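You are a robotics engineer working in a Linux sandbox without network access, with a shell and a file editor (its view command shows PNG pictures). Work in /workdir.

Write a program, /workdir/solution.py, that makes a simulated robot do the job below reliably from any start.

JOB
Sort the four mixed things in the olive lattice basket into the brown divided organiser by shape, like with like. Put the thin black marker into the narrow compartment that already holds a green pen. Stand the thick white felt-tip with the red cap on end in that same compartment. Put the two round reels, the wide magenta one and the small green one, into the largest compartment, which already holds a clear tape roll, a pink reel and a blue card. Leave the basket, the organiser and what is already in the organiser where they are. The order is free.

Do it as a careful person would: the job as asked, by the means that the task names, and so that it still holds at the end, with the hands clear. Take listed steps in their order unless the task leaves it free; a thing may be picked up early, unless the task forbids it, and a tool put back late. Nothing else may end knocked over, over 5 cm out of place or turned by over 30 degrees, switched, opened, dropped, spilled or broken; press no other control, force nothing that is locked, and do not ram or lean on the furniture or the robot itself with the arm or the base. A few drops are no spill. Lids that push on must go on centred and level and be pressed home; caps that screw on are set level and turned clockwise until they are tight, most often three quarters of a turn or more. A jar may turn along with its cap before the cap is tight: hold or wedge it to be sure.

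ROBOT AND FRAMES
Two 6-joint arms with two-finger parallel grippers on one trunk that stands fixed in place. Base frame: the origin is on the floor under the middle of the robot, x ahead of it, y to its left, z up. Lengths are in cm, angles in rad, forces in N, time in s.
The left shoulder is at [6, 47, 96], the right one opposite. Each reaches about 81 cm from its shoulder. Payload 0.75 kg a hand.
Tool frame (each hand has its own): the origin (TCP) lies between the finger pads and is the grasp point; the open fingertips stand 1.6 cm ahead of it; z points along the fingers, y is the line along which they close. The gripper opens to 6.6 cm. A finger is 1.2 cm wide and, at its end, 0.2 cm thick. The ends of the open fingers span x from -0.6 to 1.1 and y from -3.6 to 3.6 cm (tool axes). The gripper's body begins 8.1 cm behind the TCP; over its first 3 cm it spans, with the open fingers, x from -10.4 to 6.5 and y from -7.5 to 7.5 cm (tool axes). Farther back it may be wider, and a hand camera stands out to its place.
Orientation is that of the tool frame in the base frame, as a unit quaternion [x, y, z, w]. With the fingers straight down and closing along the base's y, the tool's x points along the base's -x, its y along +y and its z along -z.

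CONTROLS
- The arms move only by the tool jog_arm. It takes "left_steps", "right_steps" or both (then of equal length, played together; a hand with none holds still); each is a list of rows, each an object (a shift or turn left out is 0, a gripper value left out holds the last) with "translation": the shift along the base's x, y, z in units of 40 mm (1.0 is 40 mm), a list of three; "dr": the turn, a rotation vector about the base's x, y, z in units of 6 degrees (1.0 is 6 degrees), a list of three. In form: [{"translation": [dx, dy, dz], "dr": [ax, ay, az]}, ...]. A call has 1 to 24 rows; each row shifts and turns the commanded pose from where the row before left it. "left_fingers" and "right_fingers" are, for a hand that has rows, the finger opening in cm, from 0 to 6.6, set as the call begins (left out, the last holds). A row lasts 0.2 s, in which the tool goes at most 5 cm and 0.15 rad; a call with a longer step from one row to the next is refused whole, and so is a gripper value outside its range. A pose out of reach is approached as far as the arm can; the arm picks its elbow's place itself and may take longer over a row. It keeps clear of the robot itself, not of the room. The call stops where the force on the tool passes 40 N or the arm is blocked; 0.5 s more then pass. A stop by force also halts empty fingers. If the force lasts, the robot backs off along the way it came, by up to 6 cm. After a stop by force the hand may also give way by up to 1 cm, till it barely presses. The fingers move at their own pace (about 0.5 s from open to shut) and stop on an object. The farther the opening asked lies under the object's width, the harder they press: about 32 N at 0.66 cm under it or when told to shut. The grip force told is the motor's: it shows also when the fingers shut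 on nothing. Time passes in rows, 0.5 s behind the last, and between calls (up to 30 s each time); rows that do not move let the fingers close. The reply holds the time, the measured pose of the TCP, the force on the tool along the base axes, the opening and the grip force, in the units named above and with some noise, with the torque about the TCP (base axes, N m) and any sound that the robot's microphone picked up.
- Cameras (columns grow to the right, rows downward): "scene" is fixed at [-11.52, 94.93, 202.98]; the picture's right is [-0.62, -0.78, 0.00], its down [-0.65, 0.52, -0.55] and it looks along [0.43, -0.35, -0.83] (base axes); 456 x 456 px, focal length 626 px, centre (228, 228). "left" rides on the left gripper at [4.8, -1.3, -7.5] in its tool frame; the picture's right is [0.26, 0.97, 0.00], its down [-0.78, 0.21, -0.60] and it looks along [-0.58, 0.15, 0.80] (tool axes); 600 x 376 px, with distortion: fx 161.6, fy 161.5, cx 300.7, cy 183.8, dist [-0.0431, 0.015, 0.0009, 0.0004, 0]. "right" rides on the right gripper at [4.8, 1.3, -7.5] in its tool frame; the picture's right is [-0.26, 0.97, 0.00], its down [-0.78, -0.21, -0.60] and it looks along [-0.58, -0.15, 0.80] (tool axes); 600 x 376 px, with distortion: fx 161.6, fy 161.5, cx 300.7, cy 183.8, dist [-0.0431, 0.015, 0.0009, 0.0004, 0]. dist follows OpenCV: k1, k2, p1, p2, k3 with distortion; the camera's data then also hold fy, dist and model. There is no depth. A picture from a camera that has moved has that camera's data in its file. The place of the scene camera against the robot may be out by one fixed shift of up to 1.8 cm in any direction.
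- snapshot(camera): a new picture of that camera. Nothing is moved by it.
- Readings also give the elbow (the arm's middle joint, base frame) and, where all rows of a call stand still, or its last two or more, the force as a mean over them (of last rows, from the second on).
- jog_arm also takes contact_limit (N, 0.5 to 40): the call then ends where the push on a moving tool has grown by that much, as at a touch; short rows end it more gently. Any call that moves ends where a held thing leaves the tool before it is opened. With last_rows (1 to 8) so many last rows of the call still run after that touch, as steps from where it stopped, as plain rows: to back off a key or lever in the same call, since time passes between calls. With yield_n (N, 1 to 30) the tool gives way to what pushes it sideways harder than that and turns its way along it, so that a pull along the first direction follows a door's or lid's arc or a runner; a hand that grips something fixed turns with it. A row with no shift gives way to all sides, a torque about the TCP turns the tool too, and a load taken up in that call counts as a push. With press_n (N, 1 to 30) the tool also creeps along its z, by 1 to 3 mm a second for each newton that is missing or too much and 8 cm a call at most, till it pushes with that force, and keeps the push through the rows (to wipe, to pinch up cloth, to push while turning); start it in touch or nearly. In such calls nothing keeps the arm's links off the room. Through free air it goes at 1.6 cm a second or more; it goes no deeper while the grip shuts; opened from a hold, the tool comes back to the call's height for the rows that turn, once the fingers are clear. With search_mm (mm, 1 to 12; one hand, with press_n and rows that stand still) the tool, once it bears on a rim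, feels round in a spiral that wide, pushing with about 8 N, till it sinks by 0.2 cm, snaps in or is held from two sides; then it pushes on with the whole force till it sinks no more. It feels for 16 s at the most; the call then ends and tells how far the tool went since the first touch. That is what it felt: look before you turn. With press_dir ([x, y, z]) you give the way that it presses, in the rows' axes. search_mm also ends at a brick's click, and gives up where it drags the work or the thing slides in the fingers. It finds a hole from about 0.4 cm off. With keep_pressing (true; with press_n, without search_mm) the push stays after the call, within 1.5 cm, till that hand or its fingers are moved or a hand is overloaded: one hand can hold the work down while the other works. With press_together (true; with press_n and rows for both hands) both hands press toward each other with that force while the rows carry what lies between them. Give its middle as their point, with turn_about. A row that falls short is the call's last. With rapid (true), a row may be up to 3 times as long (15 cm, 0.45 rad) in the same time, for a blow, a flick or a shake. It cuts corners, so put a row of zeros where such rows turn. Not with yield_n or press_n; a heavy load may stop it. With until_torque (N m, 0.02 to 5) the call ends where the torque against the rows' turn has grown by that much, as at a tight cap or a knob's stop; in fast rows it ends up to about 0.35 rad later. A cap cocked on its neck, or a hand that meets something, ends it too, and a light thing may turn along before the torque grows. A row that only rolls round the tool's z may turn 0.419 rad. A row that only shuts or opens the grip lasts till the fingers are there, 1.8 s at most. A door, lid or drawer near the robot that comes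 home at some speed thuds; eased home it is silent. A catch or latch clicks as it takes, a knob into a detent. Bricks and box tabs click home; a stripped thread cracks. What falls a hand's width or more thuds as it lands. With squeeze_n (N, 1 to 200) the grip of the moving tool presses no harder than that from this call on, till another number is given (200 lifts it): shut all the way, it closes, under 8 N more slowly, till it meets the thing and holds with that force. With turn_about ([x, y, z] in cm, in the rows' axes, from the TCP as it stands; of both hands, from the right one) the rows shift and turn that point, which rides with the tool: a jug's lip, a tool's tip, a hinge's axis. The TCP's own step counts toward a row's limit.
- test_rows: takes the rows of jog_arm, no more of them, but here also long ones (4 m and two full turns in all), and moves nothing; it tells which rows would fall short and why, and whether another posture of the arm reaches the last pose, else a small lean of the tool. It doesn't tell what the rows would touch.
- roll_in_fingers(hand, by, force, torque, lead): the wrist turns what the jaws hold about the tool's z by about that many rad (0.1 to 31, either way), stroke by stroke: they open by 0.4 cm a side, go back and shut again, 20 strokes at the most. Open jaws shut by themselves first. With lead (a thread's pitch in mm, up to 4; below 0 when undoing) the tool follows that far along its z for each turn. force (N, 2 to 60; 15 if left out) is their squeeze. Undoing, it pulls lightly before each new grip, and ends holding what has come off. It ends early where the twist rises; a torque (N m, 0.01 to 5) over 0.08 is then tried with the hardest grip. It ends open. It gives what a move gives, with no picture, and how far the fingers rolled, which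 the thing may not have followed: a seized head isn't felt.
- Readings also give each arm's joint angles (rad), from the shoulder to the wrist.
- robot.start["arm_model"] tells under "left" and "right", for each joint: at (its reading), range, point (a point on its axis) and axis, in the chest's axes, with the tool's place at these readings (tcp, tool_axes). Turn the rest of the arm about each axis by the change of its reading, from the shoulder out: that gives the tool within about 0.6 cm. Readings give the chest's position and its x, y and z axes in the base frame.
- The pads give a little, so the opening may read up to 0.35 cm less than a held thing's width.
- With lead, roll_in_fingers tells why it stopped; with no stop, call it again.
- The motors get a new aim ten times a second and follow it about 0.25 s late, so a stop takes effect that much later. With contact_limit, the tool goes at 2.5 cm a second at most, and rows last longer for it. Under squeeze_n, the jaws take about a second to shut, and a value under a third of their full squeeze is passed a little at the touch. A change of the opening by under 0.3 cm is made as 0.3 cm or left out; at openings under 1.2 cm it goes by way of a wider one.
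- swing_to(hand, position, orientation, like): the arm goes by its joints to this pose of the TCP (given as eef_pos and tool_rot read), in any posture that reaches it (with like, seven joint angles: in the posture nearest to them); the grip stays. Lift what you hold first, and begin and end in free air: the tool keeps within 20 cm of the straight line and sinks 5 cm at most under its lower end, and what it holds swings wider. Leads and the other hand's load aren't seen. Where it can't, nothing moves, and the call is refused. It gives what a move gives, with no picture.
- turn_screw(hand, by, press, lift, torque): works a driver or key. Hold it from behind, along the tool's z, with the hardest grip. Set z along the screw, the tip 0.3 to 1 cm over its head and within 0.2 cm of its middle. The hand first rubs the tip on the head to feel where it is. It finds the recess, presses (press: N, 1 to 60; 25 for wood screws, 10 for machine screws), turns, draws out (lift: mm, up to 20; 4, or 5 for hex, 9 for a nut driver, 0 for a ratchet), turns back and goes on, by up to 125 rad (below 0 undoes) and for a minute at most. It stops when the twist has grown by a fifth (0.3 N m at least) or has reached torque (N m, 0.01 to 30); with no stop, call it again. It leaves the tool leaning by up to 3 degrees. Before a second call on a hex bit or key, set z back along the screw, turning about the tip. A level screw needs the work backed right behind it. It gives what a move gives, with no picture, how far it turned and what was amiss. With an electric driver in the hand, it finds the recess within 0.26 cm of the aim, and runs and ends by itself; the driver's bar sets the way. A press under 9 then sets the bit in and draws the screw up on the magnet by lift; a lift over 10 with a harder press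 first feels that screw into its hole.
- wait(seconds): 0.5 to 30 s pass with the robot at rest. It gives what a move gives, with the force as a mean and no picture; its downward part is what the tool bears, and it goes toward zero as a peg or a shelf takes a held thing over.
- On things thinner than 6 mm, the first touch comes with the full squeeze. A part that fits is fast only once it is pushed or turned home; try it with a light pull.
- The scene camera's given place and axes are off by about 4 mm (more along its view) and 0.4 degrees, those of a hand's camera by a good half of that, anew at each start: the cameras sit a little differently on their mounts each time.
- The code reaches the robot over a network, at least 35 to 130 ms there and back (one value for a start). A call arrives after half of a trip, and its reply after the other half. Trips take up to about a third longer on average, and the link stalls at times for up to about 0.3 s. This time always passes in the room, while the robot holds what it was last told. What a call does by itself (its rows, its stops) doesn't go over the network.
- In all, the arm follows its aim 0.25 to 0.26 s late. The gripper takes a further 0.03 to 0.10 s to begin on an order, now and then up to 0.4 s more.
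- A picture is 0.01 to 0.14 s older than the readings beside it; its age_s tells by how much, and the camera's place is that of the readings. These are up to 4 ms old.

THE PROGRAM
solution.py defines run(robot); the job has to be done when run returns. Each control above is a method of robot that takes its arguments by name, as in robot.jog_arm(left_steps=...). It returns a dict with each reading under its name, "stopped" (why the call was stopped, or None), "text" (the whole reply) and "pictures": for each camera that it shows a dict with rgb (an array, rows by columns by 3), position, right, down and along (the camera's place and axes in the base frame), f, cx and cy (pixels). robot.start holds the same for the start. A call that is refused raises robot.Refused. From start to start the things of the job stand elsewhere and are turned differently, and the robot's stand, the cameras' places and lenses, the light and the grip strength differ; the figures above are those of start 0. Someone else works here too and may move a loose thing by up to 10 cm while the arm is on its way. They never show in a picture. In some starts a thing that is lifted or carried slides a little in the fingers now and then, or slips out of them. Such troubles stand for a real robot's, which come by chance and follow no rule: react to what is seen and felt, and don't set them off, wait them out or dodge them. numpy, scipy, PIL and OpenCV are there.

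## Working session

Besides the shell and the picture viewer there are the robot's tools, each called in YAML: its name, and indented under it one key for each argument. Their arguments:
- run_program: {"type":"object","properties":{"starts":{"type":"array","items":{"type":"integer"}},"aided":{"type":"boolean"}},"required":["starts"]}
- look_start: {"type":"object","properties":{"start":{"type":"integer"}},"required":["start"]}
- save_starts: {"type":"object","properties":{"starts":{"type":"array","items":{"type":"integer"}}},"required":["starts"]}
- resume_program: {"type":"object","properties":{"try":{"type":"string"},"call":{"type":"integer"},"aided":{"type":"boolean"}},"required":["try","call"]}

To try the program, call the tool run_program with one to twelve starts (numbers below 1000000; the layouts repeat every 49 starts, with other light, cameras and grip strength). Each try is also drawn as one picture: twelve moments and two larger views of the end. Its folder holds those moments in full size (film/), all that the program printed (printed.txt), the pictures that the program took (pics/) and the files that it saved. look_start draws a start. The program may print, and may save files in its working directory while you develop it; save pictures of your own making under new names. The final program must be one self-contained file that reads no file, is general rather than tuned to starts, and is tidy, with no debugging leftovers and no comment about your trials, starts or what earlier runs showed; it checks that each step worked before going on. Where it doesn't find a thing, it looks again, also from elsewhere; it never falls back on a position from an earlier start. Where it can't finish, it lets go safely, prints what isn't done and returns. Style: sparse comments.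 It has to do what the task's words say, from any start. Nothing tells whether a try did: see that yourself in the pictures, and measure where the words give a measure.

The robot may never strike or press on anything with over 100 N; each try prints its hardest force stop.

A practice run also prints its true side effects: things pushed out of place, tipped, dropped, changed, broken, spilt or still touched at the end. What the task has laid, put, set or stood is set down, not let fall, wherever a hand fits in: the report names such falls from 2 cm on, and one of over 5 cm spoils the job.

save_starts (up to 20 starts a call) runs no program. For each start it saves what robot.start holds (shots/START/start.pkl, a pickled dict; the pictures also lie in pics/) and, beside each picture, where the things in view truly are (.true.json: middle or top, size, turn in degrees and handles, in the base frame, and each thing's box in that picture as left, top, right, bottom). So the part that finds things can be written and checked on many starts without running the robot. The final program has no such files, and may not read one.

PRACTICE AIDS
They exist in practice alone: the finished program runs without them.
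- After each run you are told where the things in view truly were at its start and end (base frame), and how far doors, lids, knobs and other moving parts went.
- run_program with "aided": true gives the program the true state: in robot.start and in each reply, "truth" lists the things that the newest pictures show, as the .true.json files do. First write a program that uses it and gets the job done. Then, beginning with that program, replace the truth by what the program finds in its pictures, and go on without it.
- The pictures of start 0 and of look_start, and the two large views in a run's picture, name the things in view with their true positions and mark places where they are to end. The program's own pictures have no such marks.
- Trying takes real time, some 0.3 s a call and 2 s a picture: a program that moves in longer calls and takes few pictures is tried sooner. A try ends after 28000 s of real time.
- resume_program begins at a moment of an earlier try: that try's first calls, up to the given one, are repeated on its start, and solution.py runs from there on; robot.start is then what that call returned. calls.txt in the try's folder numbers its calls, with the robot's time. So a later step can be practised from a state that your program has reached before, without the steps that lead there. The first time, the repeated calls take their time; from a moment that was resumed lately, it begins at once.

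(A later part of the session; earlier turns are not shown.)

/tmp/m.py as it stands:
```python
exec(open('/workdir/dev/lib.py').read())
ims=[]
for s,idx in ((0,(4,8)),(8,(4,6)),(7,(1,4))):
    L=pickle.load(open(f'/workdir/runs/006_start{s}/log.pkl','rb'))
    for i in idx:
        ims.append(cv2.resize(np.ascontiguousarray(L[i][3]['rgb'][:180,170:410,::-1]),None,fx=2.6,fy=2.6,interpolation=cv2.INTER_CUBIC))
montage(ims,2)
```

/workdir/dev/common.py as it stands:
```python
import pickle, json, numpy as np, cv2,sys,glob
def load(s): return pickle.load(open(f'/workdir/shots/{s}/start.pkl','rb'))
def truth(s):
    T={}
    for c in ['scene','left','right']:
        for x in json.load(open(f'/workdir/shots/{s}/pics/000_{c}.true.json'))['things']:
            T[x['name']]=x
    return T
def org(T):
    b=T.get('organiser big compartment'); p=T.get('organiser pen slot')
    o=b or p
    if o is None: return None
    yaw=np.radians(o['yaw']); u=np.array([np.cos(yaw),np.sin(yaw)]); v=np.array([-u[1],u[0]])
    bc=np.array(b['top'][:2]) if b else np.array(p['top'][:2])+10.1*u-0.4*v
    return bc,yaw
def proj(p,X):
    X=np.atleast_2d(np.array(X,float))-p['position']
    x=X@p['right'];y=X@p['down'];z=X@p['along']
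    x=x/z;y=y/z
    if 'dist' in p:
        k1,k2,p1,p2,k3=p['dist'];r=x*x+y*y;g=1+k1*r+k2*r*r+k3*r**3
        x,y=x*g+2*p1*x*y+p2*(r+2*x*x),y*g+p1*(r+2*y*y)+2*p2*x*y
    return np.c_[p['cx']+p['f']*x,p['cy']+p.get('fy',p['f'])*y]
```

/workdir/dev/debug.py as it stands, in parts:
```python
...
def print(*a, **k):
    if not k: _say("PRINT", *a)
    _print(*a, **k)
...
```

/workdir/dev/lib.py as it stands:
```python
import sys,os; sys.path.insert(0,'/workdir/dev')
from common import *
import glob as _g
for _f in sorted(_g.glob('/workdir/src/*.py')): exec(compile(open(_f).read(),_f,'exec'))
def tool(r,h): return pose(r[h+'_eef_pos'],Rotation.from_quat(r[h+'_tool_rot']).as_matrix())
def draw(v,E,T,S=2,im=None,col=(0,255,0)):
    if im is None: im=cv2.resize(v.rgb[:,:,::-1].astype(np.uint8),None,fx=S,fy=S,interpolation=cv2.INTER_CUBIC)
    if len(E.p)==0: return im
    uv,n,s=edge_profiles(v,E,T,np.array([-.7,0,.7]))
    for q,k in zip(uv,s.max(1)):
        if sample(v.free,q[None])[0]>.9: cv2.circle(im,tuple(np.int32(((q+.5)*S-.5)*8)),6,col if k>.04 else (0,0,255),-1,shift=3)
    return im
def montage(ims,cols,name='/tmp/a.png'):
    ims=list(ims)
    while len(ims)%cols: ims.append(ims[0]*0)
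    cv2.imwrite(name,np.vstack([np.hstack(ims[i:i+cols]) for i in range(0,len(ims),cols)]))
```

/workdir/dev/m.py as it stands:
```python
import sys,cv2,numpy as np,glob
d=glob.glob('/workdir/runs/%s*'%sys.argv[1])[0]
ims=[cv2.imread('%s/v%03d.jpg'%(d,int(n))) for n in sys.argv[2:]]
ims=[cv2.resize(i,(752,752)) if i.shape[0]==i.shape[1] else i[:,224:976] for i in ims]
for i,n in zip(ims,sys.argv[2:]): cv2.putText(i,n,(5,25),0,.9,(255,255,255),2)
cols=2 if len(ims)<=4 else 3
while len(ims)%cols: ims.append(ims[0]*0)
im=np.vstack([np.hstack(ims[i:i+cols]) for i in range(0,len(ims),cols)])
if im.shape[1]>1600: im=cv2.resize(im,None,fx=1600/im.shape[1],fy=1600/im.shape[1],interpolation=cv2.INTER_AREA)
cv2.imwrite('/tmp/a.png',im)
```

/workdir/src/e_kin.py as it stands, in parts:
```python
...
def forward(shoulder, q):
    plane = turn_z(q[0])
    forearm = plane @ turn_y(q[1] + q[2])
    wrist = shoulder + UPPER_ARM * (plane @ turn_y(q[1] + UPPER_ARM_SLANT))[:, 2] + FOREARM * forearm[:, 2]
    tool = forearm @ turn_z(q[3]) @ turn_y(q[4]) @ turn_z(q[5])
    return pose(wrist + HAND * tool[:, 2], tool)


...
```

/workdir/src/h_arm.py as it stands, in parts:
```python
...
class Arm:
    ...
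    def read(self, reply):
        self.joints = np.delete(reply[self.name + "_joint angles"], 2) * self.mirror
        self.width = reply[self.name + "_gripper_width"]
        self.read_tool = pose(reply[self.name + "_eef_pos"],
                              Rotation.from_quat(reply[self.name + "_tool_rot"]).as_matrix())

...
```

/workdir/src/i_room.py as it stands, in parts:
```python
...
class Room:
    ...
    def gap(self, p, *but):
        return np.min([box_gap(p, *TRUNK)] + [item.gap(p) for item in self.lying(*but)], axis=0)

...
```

```bash
cd /workdir
awk '$1>=335 && $1<=446' runs/012_start23/debug.txt | cut -c1-200 | grep -v "STATE\|fingers\|track [bwg][ahr]" | sed 's/ off \[.*//'
```

```text
  338 c187    reach z 85.1 left [ 0.25 -0.1   0.05] rot 0.7 n 1 lag [ 0 53  4 -1  4  6]
  338 c188    MOVED olive lattice basket [0.1 0.2 0. ]
  338 c188 VIEW 37 left [58.55 63.37 85.1 ]
  338 c188    held True 0.99 was [-2.14  0.    2.24] [ 0.93  0.   -0.37] now [-2.18 -0.03  2.27] [ 0.92  0.01 -0.39] w 0.95 err [-0.54  0.04  0.08] tilt 1.4/1
  338 c188 TAKEN black marker
  338 c188 PLAN cost 1.1 tilt 57 z [ 0.84 -0.1  -0.54] [[-10.2, 1.1, 9.9], [-10.2, 1.1, 7.6], [-10.2, 1.1, 5.8], [-10.8, 0.9, 0.9]]
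  346 c190 TRAVEL left [66.28 28.57 92.59] z [ 0.45 -0.72 -0.54] q [-0.08  0.69  1.29 -1.17  0.79 -1.48] left [ 0.09  0.02 -0.02]
  346 c191 VIEW 38 left [66.11 28.6  92.54]
  346 c191    held True 0.76 was [-2.18 -0.03  2.27] [ 0.92  0.01 -0.39] now [-1.82 -0.01  2.28] [ 0.92  0.04 -0.38] w 0.95 err [-0.36 -0.18  0.51] tilt 76.6/79
  346 c191    track organiser True [0.9] [72.6  20.22 76.01] 
  352 c195    reach z 92.3 left [-0.06 -0.02  0.13] rot 0.2 n 4 lag [ 2 11  9  1  0  1]
  354 c197    reach z 90.0 left [-0.12 -0.06  0.02] rot 0.3 n 2 lag [ 1  7  7 11 -6 -8]
  354 c198 VIEW 39 left [66.12 28.73 89.95]
  354 c198    held True 0.85 was [-1.82 -0.01  2.28] [ 0.92  0.04 -0.38] now [-1.37 -0.04  2.19] [ 0.95  0.05 -0.3 ] w 0.95 err [0.22 0.21 0.83] tilt 71.7/79
  354 c198    track organiser True [0.82, 0.83] [72.6  20.22 76.  ] 
  357 c199    reach z 91.8 left [-0.   -0.05 -0.02] rot 0.6 n 1 lag [ 1 53  5  5 -4  1]
  357 c199 DESCEND False
  357 c200 VIEW 40 left [66.02 28.56 91.7 ]
  357 c200    held True 0.89 was [-1.37 -0.04  2.19] [ 0.95  0.05 -0.3 ] now [-1.37 -0.02  2.18] [ 0.95  0.06 -0.3 ] w 0.95 err [0.09 0.13 0.69] tilt 71.6/79
  357 c200    track organiser True [0.89, 0.9] [72.6  20.22 76.  ] 
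  357 c200 PLAN cost 2.7 tilt 64 z [ 0.9   0.03 -0.44] [[-10.2, 1.1, 9.9], [-10.2, 1.1, 7.6], [-10.2, 1.1, 5.8], [-11.0, 0.8, 1.8]]
  359 c201 TRAVEL left [65.9  29.02 91.72] z [ 0.59 -0.68 -0.43] q [-0.09  0.64  1.49 -1.54  0.67 -1.21] left [-0.08  0.17 -0.42]
  359 c202 VIEW 41 left [65.87 28.89 92.07]
  359 c202    held True 0.74 was [-1.37 -0.02  2.18] [ 0.95  0.06 -0.3 ] now [-1.25  0.01  2.19] [ 0.95  0.06 -0.3 ] w 0.95 err [0.1  0.07 1.  ] tilt 78.0/86
  359 c202    track organiser True [0.85, 0.85] [72.6  20.22 76.  ] 
  361 c203    reach z 91.6 left [-0.05 -0.09  0.09] rot 0.8 n 1 lag [ 1 50 -5  6  0 -4]
  367 c207    reach z 89.4 left [-0.11  0.01 -0.21] rot 0.8 n 4 lag [-3  9  7  2 -6  0]
  367 c208 VIEW 42 left [65.84 29.13 89.48]
  367 c208    held True 0.64 was [-1.25  0.01  2.19] [ 0.95  0.06 -0.3 ] now [-0.54 -0.05  2.04] [ 0.99  0.06 -0.16] w 0.95 err [0.28 0.07 1.74] tilt 71.4/86
  367 c208    track organiser True [0.83, 0.83] [72.6  20.22 76.  ] 
  369 c209    reach z 90.8 left [0.   0.05 0.05] rot 0.2 n 1 lag [ 1 53  6 -1  2  4]
  369 c209 DESCEND False
  369 c210 VIEW 43 left [65.95 28.79 90.66]
  369 c210    held True 0.68 was [-0.54 -0.05  2.04] [ 0.99  0.06 -0.16] now [-0.86 -0.05  2.12] [ 0.97  0.05 -0.22] w 0.95 err [0.36 0.11 1.48] tilt 74.8/86
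  369 c210    track organiser True [0.82, 0.82] [72.6  20.22 76.  ] 
  369 c210 PLAN cost 8.1 tilt 66 z [ 0.86 -0.31 -0.4 ] [[-10.2, 1.1, 9.9], [-10.2, 1.1, 7.6], [-10.2, 1.1, 5.8], [-10.6, 0.8, 1.8]]
  372 c211 TRAVEL left [66.26 29.56 91.17] z [ 0.31 -0.86 -0.4 ] q [-0.    0.85  1.15 -1.31  1.1  -1.33] left [ 0.09 -0.12  0.4 ]
  372 c212 VIEW 44 left [66.08 29.74 90.69]
  372 c212    held True 0.54 was [-0.86 -0.05  2.12] [ 0.97  0.05 -0.22] now [-1.58  0.02  1.5 ] [ 1.   -0.05 -0.03] w 0.95 err [-0.04  0.96  0.94] tilt 67.8/88
  372 c212    track organiser True [0.86, 0.86] [72.6  20.22 76.  ] 
  372 c212 DESCEND False
  372 c213 VIEW 45 left [66.07 29.73 90.77]
  372 c213    held True 0.66 was [-1.58  0.02  1.5 ] [ 1.   -0.05 -0.03] now [-2.1   0.06  1.61] [ 0.99 -0.07 -0.12] w 0.95 err [-0.21  1.04  0.5 ] tilt 73.2/88
  372 c213    track organiser True [0.86, 0.86] [72.6  20.22 76.  ] 
  372 c213 PLAN cost 4.4 tilt 71 z [ 0.83 -0.46 -0.32] [[-10.2, 1.1, 9.9], [-10.2, 1.1, 7.6], [-10.2, 1.1, 5.8], [-10.8, 0.8, 1.8]]
  375 c214 TRAVEL left [66.52 28.89 92.04] z [ 0.17 -0.93 -0.31] q [ 0.01  1.    0.89 -1.31  1.31 -1.28] left [ 0.11 -0.11  0.29]
  375 c215 VIEW 46 left [66.34 29.05 91.68]
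  375 c215    held True 0.90 was [-2.1   0.06  1.61] [ 0.99 -0.07 -0.12] now [-2.04  0.    2.44] [ 0.89 -0.02 -0.46] w 0.95 err [0.08 0.27 0.28] tilt 79.6/93
  375 c215    track organiser True [0.91] [72.59 20.22 76.  ] 
  375 c215 DESCEND False
  375 c216 VIEW 47 left [66.38 29.07 91.66]
  375 c216    held True 0.87 was [-2.04  0.    2.44] [ 0.89 -0.02 -0.46] now [-2.04  0.01  2.43] [ 0.89 -0.02 -0.46] w 0.95 err [0.11 0.2  0.25] tilt 79.8/93
  375 c216    track organiser True [0.9] [72.58 20.23 76.  ] 
  375 c216 LAYBY 2.0 [56.23 52.02 78.29] 0.3s
  385 c218 TRAVEL left [56.23 52.02 82.29] z [ 0.44  0.16 -0.89] q [ 0.04  0.47  1.83  0.34  0.4  -0.65] left [ 0.06 -0.06 -0.1 ]
  385 c219 VIEW 48 left [56.11 52.12 82.39]
  385 c219    held True 0.99 was [-2.04  0.01  2.43] [ 0.89 -0.02 -0.46] now [-2.04  0.01  2.43] [ 0.89 -0.02 -0.46] w 0.95 err [0.17 0.31 0.38] tilt 0.1/5
  391 c223    reach z 79.6 left [-0.22 -0.   -0.48] rot 0.3 n 4 lag [ -3 -19 -10   2  -3   0]
  394 c225    reach z 78.2 left [-0.8  -0.05 -1.8 ] rot 2.5 n 2 lag [ -2 -45 -16   2  -9   4]
  396 c226 LET GO [-34.45   8.66   2.61]
  398 c227    reach z 83.2 left [-0.03 -0.06 -0.46] rot 0.4 n 1 lag [ 3 44  6 -9  0  8]
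  402 c228 TRAVEL left [59.78 53.07 95.  ] z [ 0.  0. -1.] q [ 0.11  0.73  0.86 -0.    1.57 -0.08] left [ 0.01 -0.22  1.34]
  404 c230    MOVED olive lattice basket [1. 0. 0.]
  404 c230 VIEW 49 left [59.76 53.37 93.66]
  404 c230    track black marker False [0.59, 0.65] [61.25 53.83 78.89] err [1.15 1.53 0.69] tilt 2.5/67
  404 c230 GRIP black marker 1.2 left [58.5  52.8  80.07] z [ 0.39  0.15 -0.91] 2.76 0.8s
  408 c231 TRAVEL left [58.5  52.8  87.07] z [ 0.39  0.15 -0.91] q [ 0.06  0.46  1.65  0.19  0.64 -0.51] left [0.54 0.04 0.6 ]
  411 c233    reach z 87.1 left [ 0.31 -0.03  0.22] rot 0.8 n 1 lag [-2 45 11  5  2 -6]
  411 c234 VIEW 50 left [58.16 52.87 86.91]
  411 c234    track black marker False [0.53, 0.63] [61.25 53.83 78.89] err [1.15 1.53 0.69] tilt 2.5/67
  415 c236    reach z 83.1 left [0.21 0.1  0.21] rot 0.3 n 2 lag [-4  7  1 -4  5  1]
  415 c237 VIEW 51 left [58.22 52.74 82.86]
  415 c237    track black marker False [0.48, 0.53] [61.25 53.83 78.89] err [1.15 1.53 0.69] tilt 2.5/67
  417 c238    reach z 81.5 left [ 0.01 -0.02  0.06] rot 0.2 n 1 lag [-2  8  1 -7  9  6]
  420 c240    reach z 80.1 left [ 0.03 -0.02  0.05] rot 0.4 n 2 lag [ 2  7 -1  5  0 -5]
  424 c242    reach z 87.1 left [-0.08  0.1  -0.08] rot 0.4 n 1 lag [-4 45 12  3 -1 -2]
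  424 c243 VIEW 52 left [58.54 52.74 87.15]
  424 c243    held True 0.70 was [-2.23  0.    2.25] [ 0.93  0.   -0.37] now [-1.72  0.12  1.78] [ 0.95  0.01 -0.3 ] w 0.95 err [0.77 0.75 0.85] tilt 7.3/58
  424 c243 TAKEN black marker
  424 c243 PLAN cost 2.5 tilt 63 z [ 0.88 -0.12 -0.46] [[-10.2, 1.1, 9.9], [-10.2, 1.1, 7.6], [-10.2, 1.1, 5.8], [-10.8, 0.8, 1.8]]
  433 c245 TRAVEL left [66.34 28.7  91.88] z [ 0.46 -0.76 -0.45] q [-0.06  0.72  1.33 -1.35  0.82 -1.28] left [-0.05 -0.19  0.14]
  433 c246 VIEW 53 left [66.3  28.92 91.69]
  433 c246    held True 0.76 was [-1.72  0.12  1.78] [ 0.95  0.01 -0.3 ] now [-0.66  0.11  2.48] [ 0.82  0.03 -0.57] w 0.94 err [-0.21  0.1  -0.53] tilt 78.2/94
  433 c246    track organiser True [0.91] [72.55 20.19 76.  ] 
  433 c246 DESCEND False
  433 c247 VIEW 54 left [66.57 29.15 91.93]
  433 c247    held True 0.75 was [-0.66  0.11  2.48] [ 0.82  0.03 -0.57] now [-0.65  0.12  2.48] [ 0.82  0.03 -0.57] w 0.94 err [ 0.09  0.33 -0.29] tilt 77.6/94
  433 c247    track organiser True [0.91] [72.54 20.19 76.  ] 
  433 c247 PLAN cost 2.7 tilt 45 z [ 0.71 -0.07 -0.7 ] [[-10.2, 1.1, 9.9], [-10.2, 1.1, 7.6], [-10.2, 1.1, 5.8], [-10.6, 0.8, 1.8]]
  436 c248 TRAVEL left [66.15 29.18 91.74] z [ 0.39 -0.6  -0.7 ] q [-0.11  0.71  1.19 -0.83  0.85 -1.8 ] left [-0.04  0.03  0.33]
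  436 c249 VIEW 55 left [66.07 29.2  91.37]
  436 c249    held True 0.57 was [-0.65  0.12  2.48] [ 0.82  0.03 -0.57] now [0.21 0.05 2.93] [ 0.82  0.06 -0.57] w 0.94 err [ 0.53 -0.41  0.07] tilt 77.2/87
  436 c249    track organiser True [0.88, 0.89] [72.54 20.19 76.  ] 
  436 c249 DESCEND False
  436 c250 VIEW 56 left [66.04 29.14 91.32]
  436 c250    held True 0.56 was [0.21 0.05 2.93] [ 0.82  0.06 -0.57] now [0.2  0.06 2.92] [ 0.82  0.06 -0.57] w 0.94 err [ 0.49 -0.37  0.02] tilt 77.4/87
  436 c250    track organiser True [0.89, 0.89] [72.54 20.19 76.  ] 
  436 c250 PLAN cost 5.2 tilt 44 z [ 0.6  -0.35 -0.72] [[-10.2, 1.1, 9.9], [-10.2, 1.1, 7.6], [-10.2, 1.1, 5.8], [-10.5, 0.5, 1.8]]
  440 c251 TRAVEL left [66.53 30.22 91.49] z [ 0.11 -0.69 -0.72] q [-0.05  0.98  0.65 -0.77  1.36 -1.77] left [ 0.03 -0.19  0.14]
  440 c252 VIEW 57 left [66.43 30.46 91.29]
  440 c252    held True 0.81 was [0.2  0.06 2.92] [ 0.82  0.06 -0.57] now [-0.54  0.2   2.7 ] [ 0.85 -0.06 -0.53] w 0.94 err [-0.12  0.07 -0.44] tilt 75.2/90
  440 c252    track organiser True [0.83, 0.84] [72.52 20.2  76.  ] 
  440 c252 DESCEND False
  440 c253 VIEW 58 left [66.5  30.45 91.37]
  440 c253    held True 0.81 was [-0.54  0.2   2.7 ] [ 0.85 -0.06 -0.53] now [-0.56  0.2   2.71] [ 0.85 -0.06 -0.53] w 0.94 err [-0.04  0.07 -0.37] tilt 75.5/90
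  440 c253    track organiser True [0.84, 0.84] [72.51 20.2  76.  ] 
  440 c253 PLAN cost 3.2 tilt 49 z [ 0.75 -0.04 -0.66] [[-10.2, 1.1, 9.9], [-10.2, 1.1, 7.6], [-10.2, 1.1, 5.8], [-10.6, 0.8, 1.8]]
  444 c254 TRAVEL left [65.81 29.4  91.75] z [ 0.45 -0.61 -0.65] q [-0.11  0.66  1.31 -0.94  0.75 -1.6 ] left [ 0.13  0.09 -0.02]
  444 c255 VIEW 59 left [65.57 29.36 91.72]
  444 c255    held True 0.63 was [-0.56  0.2   2.71] [ 0.85 -0.06 -0.53] now [-0.59  0.21  2.1 ] [ 0.96 -0.05 -0.28] w 0.94 err [-0.18  0.47  0.08] tilt 64.0/84
  444 c255    track organiser True [0.88, 0.88] [72.51 20.2  76.  ] 
  444 c255 DESCEND False
  444 c256 VIEW 60 left [65.45 29.39 91.68]
  444 c256    held True 0.63 was [-0.59  0.21  2.1 ] [ 0.96 -0.05 -0.28] now [-0.6   0.21  2.09] [ 0.96 -0.05 -0.28] w 0.94 err [-0.3   0.5   0.03] tilt 63.8/84
  444 c256    track organiser True [0.88, 0.88] [72.51 20.2  76.  ] 
  444 c256 LAYBY 2.5 [59.43 54.1  78.92] 1.0s
```

```bash
cd /workdir && python dev/m.py 012_start23 37 38 39 42 44 46
```

```text
(no output)
```

View /tmp/a.png

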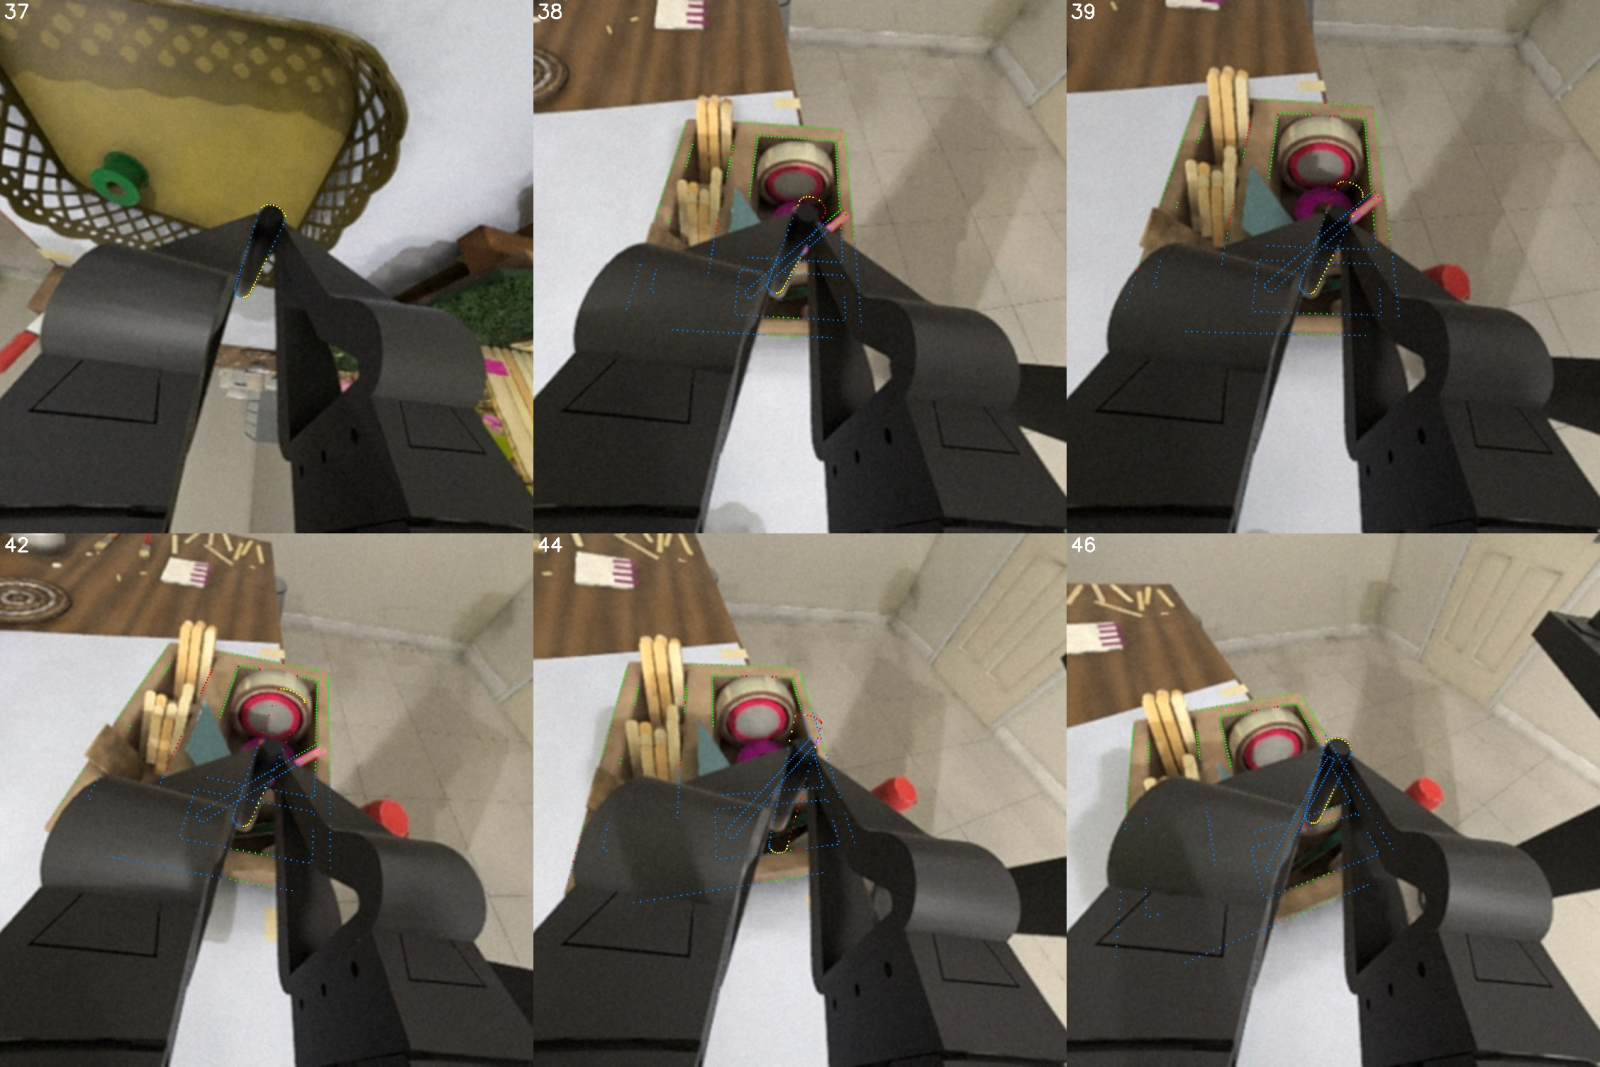

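```bash
cd /workdir && awk '($1>=452 && $1<=580) || ($1>=612 && $1<=760)' runs/012_start2/debug.txt | cut -c1-200 | grep -v "STATE\|fingers\|track [wg][ahr]" | sed 's/ off \[.*//' | awk '!/reach z/ || /left \[ *-?[0-9.]+ +-?[0-9.]+ +-?(0\.[3-9]|[1-9])/' | head -120
```

```text
  455 c255 TRAVEL left [50.4  14.52 95.  ] z [ 0. -0. -1.] q [-0.63  0.77  0.76  0.04  1.59 -0.04] left [-0.06  0.07  0.1 ]
  455 c256 VIEW 47 left [50.44 14.49 94.89]
  455 c256    track basket True [1.0] [44.44 14.65 76.06] 
  455 c256    track black marker True [0.99] [50.41 14.52 76.83] err [-0.59 -0.48  0.03] tilt 0.0/0
  455 c256 GRIP black marker 25.0 0.8s
  455 c256 GRIP black marker 0.8 left [50.45 16.89 77.95] z [ 0.  0. -1.] 2.76 0.0s
  455 c256 LAYBY 1.4 [34.76  3.81 77.9 ] 12.0s
  472 c257 TRAVEL left [50.45 16.89 84.95] z [ 0.  0. -1.] q [-0.6   0.76  1.11  0.04  1.26  0.95] left [ 0.08 -0.07  0.18]
  474 c259 VIEW 48 left [50.28 17.12 84.65]
  474 c259    track black marker True [1.0] [50.41 14.52 76.83] err [-0.59 -0.48  0.03] tilt 0.0/0
  474 c259    track basket True [0.76, 0.87] [44.11 14.54 76.07] 
  476 c261 VIEW 49 left [50.15 16.86 81.22]
  476 c261    track black marker True [0.99] [50.4  14.43 76.83] err [-0.6  -0.57  0.03] tilt 0.0/0
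  491 c271    MOVED olive lattice basket [ 0.8 -0.1  0. ]
  491 c271 VIEW 50 left [50.35 16.94 84.87]
  491 c271    held True 0.97 was [-2.45 -0.    1.18] [ 1. -0. -0.] now [-2.48 -0.01  1.33] [ 1.    0.01 -0.06] w 0.97 err [-0.6  -0.54 -0.06] tilt 3.3/0
  491 c271 TAKEN black marker
  491 c271 LAYBY 1.3 [34.6   3.87 77.96] 9.7s
  506 c272 TRAVEL left [34.6   3.87 81.96] z [ 0.06 -0.02 -1.  ] q [-1.    0.7   1.33  0.08  1.05 -0.71] left [ 0.04 -0.15  0.24]
  506 c273 VIEW 51 left [34.52  4.04 81.7 ]
  506 c273    held True 0.99 was [-2.48 -0.01  1.33] [ 1.    0.01 -0.06] now [-2.48  0.    1.32] [ 1.    0.01 -0.06] w 0.97 err [-0.67 -0.4  -0.18] tilt 0.1/3
  506 c273    track organiser True [0.83, 0.86] [46.99 -7.78 75.99] 
  514 c277 LET GO [14.74  8.76  0.27]
  518 c279 TRAVEL left [37.08  2.91 95.  ] z [ 0. -0. -1.] q [-0.96  0.7   0.88  0.05  1.56 -0.05] left [ 0.19 -0.09 -0.03]
  520 c281 VIEW 52 left [36.92  3.05 94.94]
  520 c281    track organiser True [0.96] [47.   -7.78 75.99] 
  520 c281    track basket True [0.5, 0.98] [45.65 14.29 76.07] 
  520 c281    track black marker True [1.0] [37.01  2.87 76.8 ] err [-0.39 -0.53  0.3 ] tilt 0.7/0
  520 c281 GRIP black marker 1.2 right [34.1   3.93 78.07] z [ 0.48 -0.17 -0.86] 2.76 1.4s
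  529 c283 TRAVEL right [34.1   3.93 85.07] z [ 0.48 -0.17 -0.86] q [ 1.22  0.98  0.81 -0.5   1.4   1.69] left [-0.01 -0.01  0.84]
  534 c287 VIEW 53 right [34.11  3.84 84.9 ]
  534 c287    track black marker True [0.98] [37.21  3.   76.79] err [-0.19 -0.4   0.29] tilt 0.6/0
  534 c287    track basket True [0.65, 0.78] [45.73 14.92 76.07] 
  536 c289 VIEW 54 right [34.46  3.89 81.31]
  536 c289    track black marker True [0.99] [37.2   2.94 76.79] err [-0.2  -0.46  0.29] tilt 0.6/0
  548 c296    reach z 85.1 left [ 0.31 -0.06  0.4 ] rot 1.2 n 1 lag [ 0 66 -3  7  0 -6]
  548 c297 VIEW 55 right [34.04  4.04 84.7 ]
  548 c297    held True 1.00 was [-1.9   0.    2.82] [ 0.87 -0.   -0.5 ] now [-1.93 -0.01  2.8 ] [ 0.87  0.   -0.5 ] w 0.97 err [-0.38 -0.32  0.32] tilt 0.4/0
  548 c297 TAKEN black marker
  548 c297 PLAN cost 0.9 tilt 48 z [ 0.66 -0.35 -0.66] [[-10.2, 1.1, 9.9], [-10.2, 1.1, 7.6], [-10.2, 1.1, 5.8], [-11.0, 0.8, 0.9]]
  556 c299 TRAVEL right [ 49.33 -17.91  92.88] z [ 0.15  0.73 -0.66] q [0.32 0.4  1.72 1.08 0.81 1.52] left [0.16 0.08 0.44]
  556 c300 VIEW 56 right [ 49.08 -18.07  92.38]
  556 c300    held True 0.86 was [-1.93 -0.01  2.8 ] [ 0.87  0.   -0.5 ] now [-1.43 -0.04  2.79] [ 0.85 -0.03 -0.52] w 0.97 err [-0.61  0.74  0.56] tilt 79.3/77
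  556 c300    track organiser True [0.9] [47.39 -7.47 75.99] 
  561 c304 VIEW 57 right [ 49.41 -18.16  90.25]
  561 c304    held True 0.85 was [-1.43 -0.04  2.79] [ 0.85 -0.03 -0.52] now [-1.42 -0.03  2.8 ] [ 0.85 -0.02 -0.52] w 0.97 err [-0.01 -0.01  0.43] tilt 79.4/78
  561 c304    track organiser True [0.89, 0.89] [47.4  -7.46 75.99] 
  571 c313 VIEW 58 right [ 49.37 -18.07  88.4 ]
  571 c313    held True 0.80 was [-1.42 -0.03  2.8 ] [ 0.85 -0.02 -0.52] now [-1.23 -0.01  2.83] [ 0.89 -0.03 -0.45] w 0.97 err [0.03 0.13 0.6 ] tilt 74.9/79
  571 c313    track organiser True [0.88, 0.88] [47.41 -7.46 75.99] 
  578 c317 DESCEND False
  578 c318 VIEW 59 right [ 49.5  -17.97  92.33]
  578 c318    held True 0.73 was [-1.23 -0.01  2.83] [ 0.89 -0.03 -0.45] now [-0.35 -0.07  2.75] [ 0.95  0.02 -0.32] w 0.97 err [0.07 0.55 1.15] tilt 67.0/79
  578 c318    track organiser True [0.96] [47.42 -7.45 75.99] 
  578 c318 PLAN cost 6.7 tilt 52 z [ 0.   -0.79 -0.62] [[-10.2, 1.1, 9.9], [-10.2, 1.1, 7.7], [-10.2, 1.1, 5.9], [-10.2, 0.3, 1.8]]
  612 c329 TRAVEL right [ 49.7  -17.94  92.61] z [ 0.15  0.73 -0.67] q [0.33 0.42 1.69 1.12 0.85 1.5 ] left [-0.06 -0.32 -0.24]
  612 c330 VIEW 64 right [ 49.69 -17.69  92.77]
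  612 c330    held True 0.78 was [-1.51 -0.09  2.89] [ 0.86  0.02 -0.51] now [-0.68 -0.08  3.05] [ 0.91  0.04 -0.41] w 0.97 err [0.15 0.67 0.77] tilt 73.0/79
  612 c330    track organiser True [0.96] [47.42 -7.43 75.99] 
  612 c330 DESCEND False
  612 c331 VIEW 65 right [ 49.72 -17.7   92.87]
  612 c331    held True 0.78 was [-0.68 -0.08  3.05] [ 0.91  0.04 -0.41] now [-0.68 -0.08  3.06] [ 0.91  0.04 -0.42] w 0.97 err [0.18 0.66 0.76] tilt 73.1/79
  612 c331    track organiser True [0.96] [47.42 -7.43 75.99] 
  612 c331 LAYBY 2.7 [37.24  3.69 79.28] 1.6s
  623 c333 TRAVEL right [37.24  3.69 83.28] z [ 0.39 -0.14 -0.91] q [ 1.14  1.05  0.69 -0.38  1.41  1.55] left [-0.16  0.11  0.04]
  623 c334 VIEW 66 right [37.45  3.56 83.28]
  623 c334    held True 0.71 was [-0.68 -0.08  3.06] [ 0.91  0.04 -0.42] now [-2.2  -0.1   2.26] [ 0.95  0.04 -0.32] w 0.97 err [ 0.61 -0.49  1.16] tilt 6.3/6
  623 c334    track organiser True [0.83, 0.84] [47.51 -7.33 75.99] 
  632 c340 LET GO [13.18  6.4   0.62]
  635 c341    reach z 83.2 left [0.   0.1  0.49] rot 0.6 n 1 lag [-3 65  3  4 -8  2]
  642 c343 TRAVEL left [39.91  2.7  95.  ] z [ 0. -0. -1.] q [-0.93  0.82  0.67  0.05  1.65 -0.04] left [-0.01  0.17  0.1 ]
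  642 c344 VIEW 67 left [39.88  2.57 94.89]
  642 c344    track organiser True [0.97] [47.51 -7.35 75.98] 
  642 c344    track basket True [0.94] [45.92 15.   76.08] 
  642 c344    track black marker True [1.0] [39.81  2.74 77.01] err [-0.09 -0.06  0.51] tilt 5.5/0
  642 c344 GRIP black marker 1.4 right [36.77  3.7  78.01] z [ 0.55 -0.17 -0.81] 2.76 1.5s
  651 c346 TRAVEL right [36.77  3.7  85.01] z [ 0.55 -0.17 -0.81] q [ 1.2   1.    0.78 -0.59  1.4   1.66] left [ 0.03 -0.01  0.13]
  653 c348 VIEW 68 right [36.77  3.81 84.87]
  653 c348    track black marker True [0.82, 0.82] [39.82  2.74 77.  ] err [-0.08 -0.06  0.5 ] tilt 5.5/0
  653 c348    track basket True [0.66, 0.73] [45.89 14.99 76.08] 
  656 c351 VIEW 69 right [36.7   3.37 80.89]
  656 c351    track black marker True [0.71, 0.76] [39.77  2.69 77.  ] err [-0.13 -0.11  0.5 ] tilt 5.5/0
  664 c355    reach z 85.0 left [0.23 0.35 1.04] rot 1.4 n 1 lag [-1 62  6  1 -9  3]
  664 c356    MOVED narrow tape roll [ 0.  -0.3  0. ]
  664 c356 VIEW 70 right [36.52  3.32 84.01]
  664 c356    held True 0.73 was [-2.01 -0.    2.68] [ 0.87  0.   -0.5 ] now [-2.03 -0.04  2.66] [ 0.87  0.   -0.5 ] w 0.97 err [-0.06 -0.12  0.72] tilt 5.5/1
  664 c356 TAKEN black marker
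  664 c356 PLAN cost 0.9 tilt 49 z [ 0.66 -0.35 -0.66] [[-10.2, 1.1, 9.9], [-10.2, 1.1, 7.6], [-10.2, 1.1, 5.8], [-11.0, 0.8, 0.9]]
  673 c358 TRAVEL right [ 49.85 -17.42  92.82] z [ 0.14  0.74 -0.66] q [0.33 0.42 1.68 1.09 0.85 1.51] left [ 0.07  0.04 -0.02]
  673 c359    MOVED green pen [ 0.  -0.4  0. ]
  673 c359    MOVED pink ribbon [ 0.  -0.3  0. ]
  673 c359    MOVED blue card sheet [-0.3  0.4  0. ]
  673 c359 VIEW 71 right [ 49.73 -17.51  92.78]
  673 c359    held True 0.58 was [-2.03 -0.04  2.66] [ 0.87  0.   -0.5 ] now [-1.17  0.02  2.96] [ 0.89  0.   -0.45] w 0.97 err [0.08 0.33 0.75] tilt 75.5/84
  673 c359    track organiser True [0.95] [47.5  -7.34 75.99] 
  673 c359 DESCEND False
  673 c360 VIEW 72 right [ 49.68 -17.52  92.63]
  673 c360    held True 0.74 was [-1.17  0.02  2.96] [ 0.89  0.   -0.45] now [-0.47 -0.04  3.33] [ 0.88  0.05 -0.47] w 0.97 err [0.16 1.03 0.97] tilt 75.9/84
  673 c360    track organiser True [0.95] [47.49 -7.34 75.98] 
  673 c360 PLAN cost 2.6 tilt 44 z [-0.3  -0.62 -0.72] [[-10.2, 1.1, 9.9], [-10.2, 1.1, 7.7], [-10.2, 1.1, 5.9], [-10.8, 0.0, 1.4]]
  690 c363 TRAVEL right [ 48.71 -16.8   92.21] z [ 0.68 -0.1  -0.72] q [ 0.81  0.4   1.67 -0.88  0.83 -1.74] left [-0.31  0.02 -0.77]
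  690 c364 VIEW 73 right [ 48.93 -16.82  92.93]
  690 c364    held True 0.75 was [-0.47 -0.04  3.33] [ 0.88  0.05 -0.47] now [-1.96 -0.21  2.36] [ 0.88  0.06 -0.48] w 0.97 err [-0.7   0.33  0.48] tilt 73.2/80
  690 c364    track organiser True [0.97] [47.5  -7.34 75.98] 
  690 c364 DESCEND False
  690 c365 VIEW 74 right [ 48.87 -16.94  92.84]
  690 c365    held True 0.94 was [-1.96 -0.21  2.36] [ 0.88  0.06 -0.48] now [-2.05 -0.28  1.24] [ 0.96  0.06 -0.26] w 0.97 err [-1.61  0.38  1.09] tilt 59.8/80
  690 c365    track organiser True [0.97] [47.5  -7.33 75.98] 
  690 c365 PLAN cost 1.9 tilt 63 z [ 0.77 -0.45 -0.45] [[-10.2, 1.1, 9.9], [-10.2, 1.1, 7.6], [-10.2, 1.1, 5.8], [-10.8, 0.6, 1.3]]
  706 c368 TRAVEL right [ 50.04 -16.97  91.94] z [ 0.2   0.87 -0.45] q [0.28 0.47 1.79 1.55 0.9  1.01] left [ 0.05 -0.17 -0.11]
  706 c369 VIEW 75 right [ 49.96 -16.87  91.98]
  706 c369    held True 0.52 was [-2.05 -0.28  1.24] [ 0.96  0.06 -0.26] now [-1.8  -0.28 -0.05] [1.   0.05 0.08] w 0.97 err [-1.06 -2.66  1.48] tilt 59.1/99
  706 c369    track organiser True [0.87, 0.88] [47.5  -7.33 75.98] 
  706 c369 DESCEND False
  706 c370 VIEW 76 right [ 50.05 -16.87  91.98]
  706 c370    held True 0.54 was [-1.8  -0.28 -0.05] [1.   0.05 0.08] now [-1.8  -0.28 -0.05] [1.   0.05 0.08] w 0.97 err [-0.96 -2.66  1.48] tilt 59.1/99
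  706 c370    track organiser True [0.87, 0.87] [47.5  -7.33 75.98] 
  706 c370 PLAN cost 85857.2 tilt 78 z [ 0.48 -0.85 -0.21] [[-10.2, 1.1, 9.9], [-10.2, 1.1, 7.7], [-10.2, 1.1, 5.9], [-11.0, 0.6, 2.3]]
  706 c370 LAYBY 2.2 [31.73  4.31 76.86] 4.5s
  717 c371 TRAVEL right [31.73  4.31 80.86] z [-0.06  0.05 -1.  ] q [1.06 0.97 0.86 0.13 1.31 1.7 ] left [ 0.06 -0.03  0.36]
```

```bash
cd /workdir && cat dev/lib.py | head -20; cat > dev/t_force.py <<'E'
import sys,glob,numpy as np
exec(''.join(open(f).read() for f in sorted(glob.glob('/workdir/src/*.py'))))
np.set_printoptions(precision=2,suppress=True,linewidth=150)
def jac(q):
    z=np.zeros(3); return np.stack([gap(forward(z,q),forward(z,q+1e-5*e))/1e-5*(.01,.01,.01,1,1,1) for e in np.eye(6)],1)
for d in sorted(glob.glob('/workdir/runs/%s*/forces.txt'%sys.argv[1])):
    rows=[l.split() for l in open(d)]
    for h,side in (('left',1),('right',-1)):
        X=np.array([[float(x) for x in r[2:]] for r in rows if r[1]==h])
        if len(X)<10: continue
        q=np.delete(X[:,:7],2,axis=1)*[-side,1,1,-side,1,-side]; W=X[:,7:13]; lag=q-X[:,13:]
        tau=np.array([jac(a).T@w for a,w in zip(q,W)])
        F=np.linalg.norm(W[:,:3],axis=1); i=np.argmax(F)
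        print(d.split('/')[-2],h,len(X),'maxF %.0f at q3 %.2f'%(F[i],q[i,2]),'min q3 %.2f'%q[:,2].min(),'tau lo',np.percentile(tau,3,axis=0)[:3],'hi',np.percentile(tau,97,axis=0)[:3])
        if len(sys.argv)>2:
            for j in range(6):
                k=np.polyfit(lag[:,j],tau[:,j],1); print(j,k,np.corrcoef(lag[:,j],tau[:,j])[0,1])
E
python dev/t_force.py 013 v
```

```text
import sys,os; sys.path.insert(0,'/workdir/dev')
from common import *
import glob as _g
for _f in sorted(_g.glob('/workdir/src/*.py')): exec(compile(open(_f).read(),_f,'exec'))
def tool(r,h): return pose(r[h+'_eef_pos'],Rotation.from_quat(r[h+'_tool_rot']).as_matrix())
def draw(v,E,T,S=2,im=None,col=(0,255,0)):
    if im is None: im=cv2.resize(v.rgb[:,:,::-1].astype(np.uint8),None,fx=S,fy=S,interpolation=cv2.INTER_CUBIC)
    if len(E.p)==0: return im
    uv,n,s=edge_profiles(v,E,T,np.array([-.7,0,.7]))
    for q,k in zip(uv,s.max(1)):
        if sample(v.free,q[None])[0]>.9: cv2.circle(im,tuple(np.int32(((q+.5)*S-.5)*8)),6,col if k>.04 else (0,0,255),-1,shift=3)
    return im
def montage(ims,cols,name='/tmp/a.png'):
    ims=list(ims)
    while len(ims)%cols: ims.append(ims[0]*0)
    cv2.imwrite(name,np.vstack([np.hstack(ims[i:i+cols]) for i in range(0,len(ims),cols)]))
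013_start7 right 251 maxF 26 at q3 1.13 min q3 0.87 tau lo [-0.71 -3.53 -5.62] hi [0.68 4.64 5.86]
0 [78.4   0.66] 0.5367896951333143
1 [102.99  -2.42] 0.7623196273415709
2 [187.15   0.69] 0.5542865864734442
3 [15.74  0.02] 0.27149490573629925
4 [-25.23  -0.27] -0.08820964553976988
5 [ 2.74 -0.  ] 0.19695536214437556
```

```bash
cd /workdir && cat >> dev/t_force.py <<'E'
            for k in range(20,60): print(W[k],(1000*lag[k]).astype(int),tau[k],'%.2f'%q[k,2])
E
python dev/t_force.py 013 v | tail -40
```

```text
[-3.    0.5  -7.6  -0.04 -0.43  0.06] [-8 48 -2 -3 -6  0] [ 0.31  4.    2.64  0.07  0.18 -0.05] 1.16
[-0.4   0.4  -8.6   0.11 -0.45 -0.04] [ -8  51   1   0 -10   0] [ 0.17  4.18  2.14  0.24 -0.36  0.05] 1.13
[-2.6  -0.8  -6.8   0.13 -0.4   0.01] [-6 51 -4 -3 -4  0] [-0.44  3.51  2.3   0.01  0.12  0.  ] 1.13
[ 4.3   1.4   5.2  -0.12  0.45 -0.04] [ -5   7 -14  -4   0  -4] [ 0.74 -2.96 -2.35  0.14 -0.42  0.03] 1.17
[ 4.    0.1   5.8  -0.12  0.47  0.12] [ -5  12 -20  -3   7  -9] [ 0.2  -3.29 -2.41 -0.17 -0.33 -0.13] 1.18
[ 5.4  -0.4   5.4   0.07  0.41  0.  ] [ -9  12 -18  -5   7  -3] [-0.18 -3.44 -2.85 -0.04 -0.68 -0.01] 1.19
[-12.7   -1.2    3.3   -0.1   -0.57   0.  ] [-9 12 -9 -6  0  0] [-0.73 -0.03  2.81 -0.3   1.97  0.01] 1.20
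[-3.7   0.6  -6.4  -0.08 -0.42  0.01] [-5 52 -9 -3  0 -1] [ 0.31  3.39  2.49  0.06  0.33 -0.  ] 1.13
[ 4.8   0.1   5.4   0.07  0.45 -0.05] [ -9   8 -12  -1  -2  -4] [ 0.04 -3.24 -2.6   0.08 -0.52  0.04] 1.19
[ 9.2  -0.3  -0.6   0.04  0.41  0.  ] [-9  8 -8 -3 -7 -4] [-0.08 -0.82 -2.45 -0.02 -1.43 -0.01] 1.19
[-1.5  -0.1  -8.8  -0.13 -0.4   0.05] [-13  55  -4  -3  -4  -6] [-0.02  4.49  2.54 -0.12 -0.09 -0.04] 1.16
[ 0.3   0.   -9.8  -0.09 -0.41  0.03] [-13  53  -6  -3  -4  -6] [ 0.03  4.79  2.27 -0.06 -0.45 -0.02] 1.16
[-0.8   0.7  -8.7   0.03 -0.39  0.  ] [ -5  50   0  -3 -10  -6] [ 0.37  4.35  2.36  0.2  -0.2   0.01] 1.14
[ 0.4  -0.6  -8.8   0.12 -0.41  0.01] [-5 50 -1 -6 -6  0] [-0.31  4.25  2.02  0.04 -0.47  0.  ] 1.14
[ 3.   -0.7   5.2   0.03  0.45 -0.05] [-11   8  -9  -1  -1   0] [-0.4  -2.77 -1.94 -0.1  -0.16  0.04] 1.17
[-1.6   0.4   5.1   0.13  0.44 -0.09] [-10  12 -17  -1   4   0] [ 0.11 -2.03 -0.44  0.21  0.76  0.08] 1.18
[ 4.4   0.4   5.2   0.09  0.47 -0.05] [ -4  10 -16  -3   2   0] [ 0.2  -3.08 -2.4   0.15 -0.42  0.04] 1.19
[ 6.1   0.7   7.3   0.18  0.52 -0.05] [ -4  10 -15  -3   0   0] [ 0.38 -4.46 -3.49  0.28 -0.72  0.04] 1.19
[10.4   0.1  -5.8  -0.03  0.06  0.02] [ -5  60 -16  -5   4   0] [ 0.17  2.05 -1.26  0.02 -2.02 -0.02] 1.12
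[ 4.3   0.3   6.1   0.09  0.46 -0.04] [ -7   7 -13   0   3  -3] [ 0.16 -3.51 -2.61  0.13 -0.41  0.03] 1.19
[-0.8  -0.9  -0.8   0.12 -0.28 -0.01] [ -7   7 -13  -3   2  -3] [-0.5   0.28  0.2  -0.04 -0.12  0.02] 1.19
[-2.   -1.4  -9.   -0.1  -0.45  0.06] [-10  51   2  -3  -9  -6] [-0.7   4.59  2.7  -0.34 -0.03 -0.05] 1.18
[-0.4  -0.7  -9.   -0.11 -0.42  0.05] [-10  51   0  -3  -9  -6] [-0.33  4.43  2.25 -0.21 -0.32 -0.04] 1.17
[-0.2   0.7  -9.4  -0.08 -0.43  0.  ] [-5 51  1 -2 -9 -6] [ 0.37  4.62  2.35  0.09 -0.37  0.01] 1.13
[-4.2   0.1  -7.2  -0.12 -0.41  0.03] [ -5  49 -10  -4   0  -2] [ 0.04  3.88  2.88 -0.08  0.45 -0.02] 1.12
[26.1  -1.1  -1.   -0.08  0.46 -0.02] [-11  49 -14  -4  -1   2] [-0.31 -1.77 -6.77 -0.24 -4.76  0.01] 1.13
[ 2.7  -0.1   5.2   0.03  0.44 -0.01] [-10   8 -13  -2   0   0] [-0.04 -2.73 -1.86 -0.01 -0.11  0.  ] 1.17
[ 2.1  -0.6   5.3   0.09  0.43 -0.07] [-10   9 -14   2   4   0] [-0.37 -2.75 -1.71 -0.02  0.    0.06] 1.18
[ 1.1  -0.7   5.4   0.12  0.43 -0.11] [-10  12 -19   2  10   0] [-0.47 -2.65 -1.4   0.01  0.2   0.1 ] 1.18
[ 5.5  -0.3   5.9   0.17  0.43 -0.04] [-10  12 -18   0   3  -4] [-0.14 -3.7  -3.    0.09 -0.68  0.03] 1.18
[ 3.5  -0.3  -7.2  -0.13 -0.33  0.01] [-8 52 -6  0 -3 -3] [-0.12  3.16  0.75 -0.15 -1.01 -0.  ] 1.12
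[ 4.9   0.9   5.    0.11  0.42 -0.08] [ -7   8 -10  -3   0  -1] [ 0.46 -3.07 -2.55  0.27 -0.57  0.07] 1.19
[-0.7   0.1  -0.8   0.09 -0.24  0.05] [-5  8 -8 -6 -3  0] [ 0.1   0.31  0.21  0.08 -0.1  -0.04] 1.19
[ 0.7   1.2  -9.1  -0.12 -0.43  0.05] [ -5  52   3  -4 -13  -3] [ 0.7   4.34  1.94  0.14 -0.55 -0.04] 1.16
[ 2.6   0.   -8.3  -0.09 -0.4   0.04] [ -5  51   3  -4 -13  -3] [ 0.07  3.7   1.16 -0.06 -0.9  -0.03] 1.16
[-0.8   0.4  -8.4  -0.13 -0.43  0.08] [-8 55 -1  0 -6 -5] [ 0.29  4.16  2.23 -0.04 -0.26 -0.07] 1.11
[15.6   0.1  -5.5   0.02  0.23 -0.01] [-8 50 -1  0 -6 -5] [ 0.22  1.62 -2.56  0.08 -2.88  0.01] 1.11
[ 3.6  -0.5   4.9   0.14  0.41 -0.01] [-8  3 -6  0 -3 -3] [-0.23 -2.73 -2.09  0.02 -0.32  0.  ] 1.16
[ 4.3   0.3   5.1   0.12  0.47 -0.04] [-8  7 -7 -1 -1 -3] [ 0.18 -2.95 -2.32  0.15 -0.4   0.03] 1.17
[-21.5   -0.1    1.8    0.09  -0.49  -0.01] [-7  9  1 -6 -8  1] [-0.29  1.99  5.9   0.07  3.81  0.02] 1.16
```

```bash
cd /workdir && python - <<'E'
import cv2,numpy as np
ims=[]
for n in (21,29,30,32,34,28):
    im=cv2.imread('/workdir/runs/012_start2/v%03d.jpg'%n)
    c=im[210:410,500:700] if n!=28 else im[150:350,500:700]
    c=cv2.resize(c,None,fx=2.6,fy=2.6,interpolation=cv2.INTER_CUBIC); ims.append((255*(c/255.)**.65).astype(np.uint8))
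cv2.imwrite('/tmp/a.png',np.vstack([np.hstack(ims[:3]),np.hstack(ims[3:])]))
E
```

```text
(no output)
```

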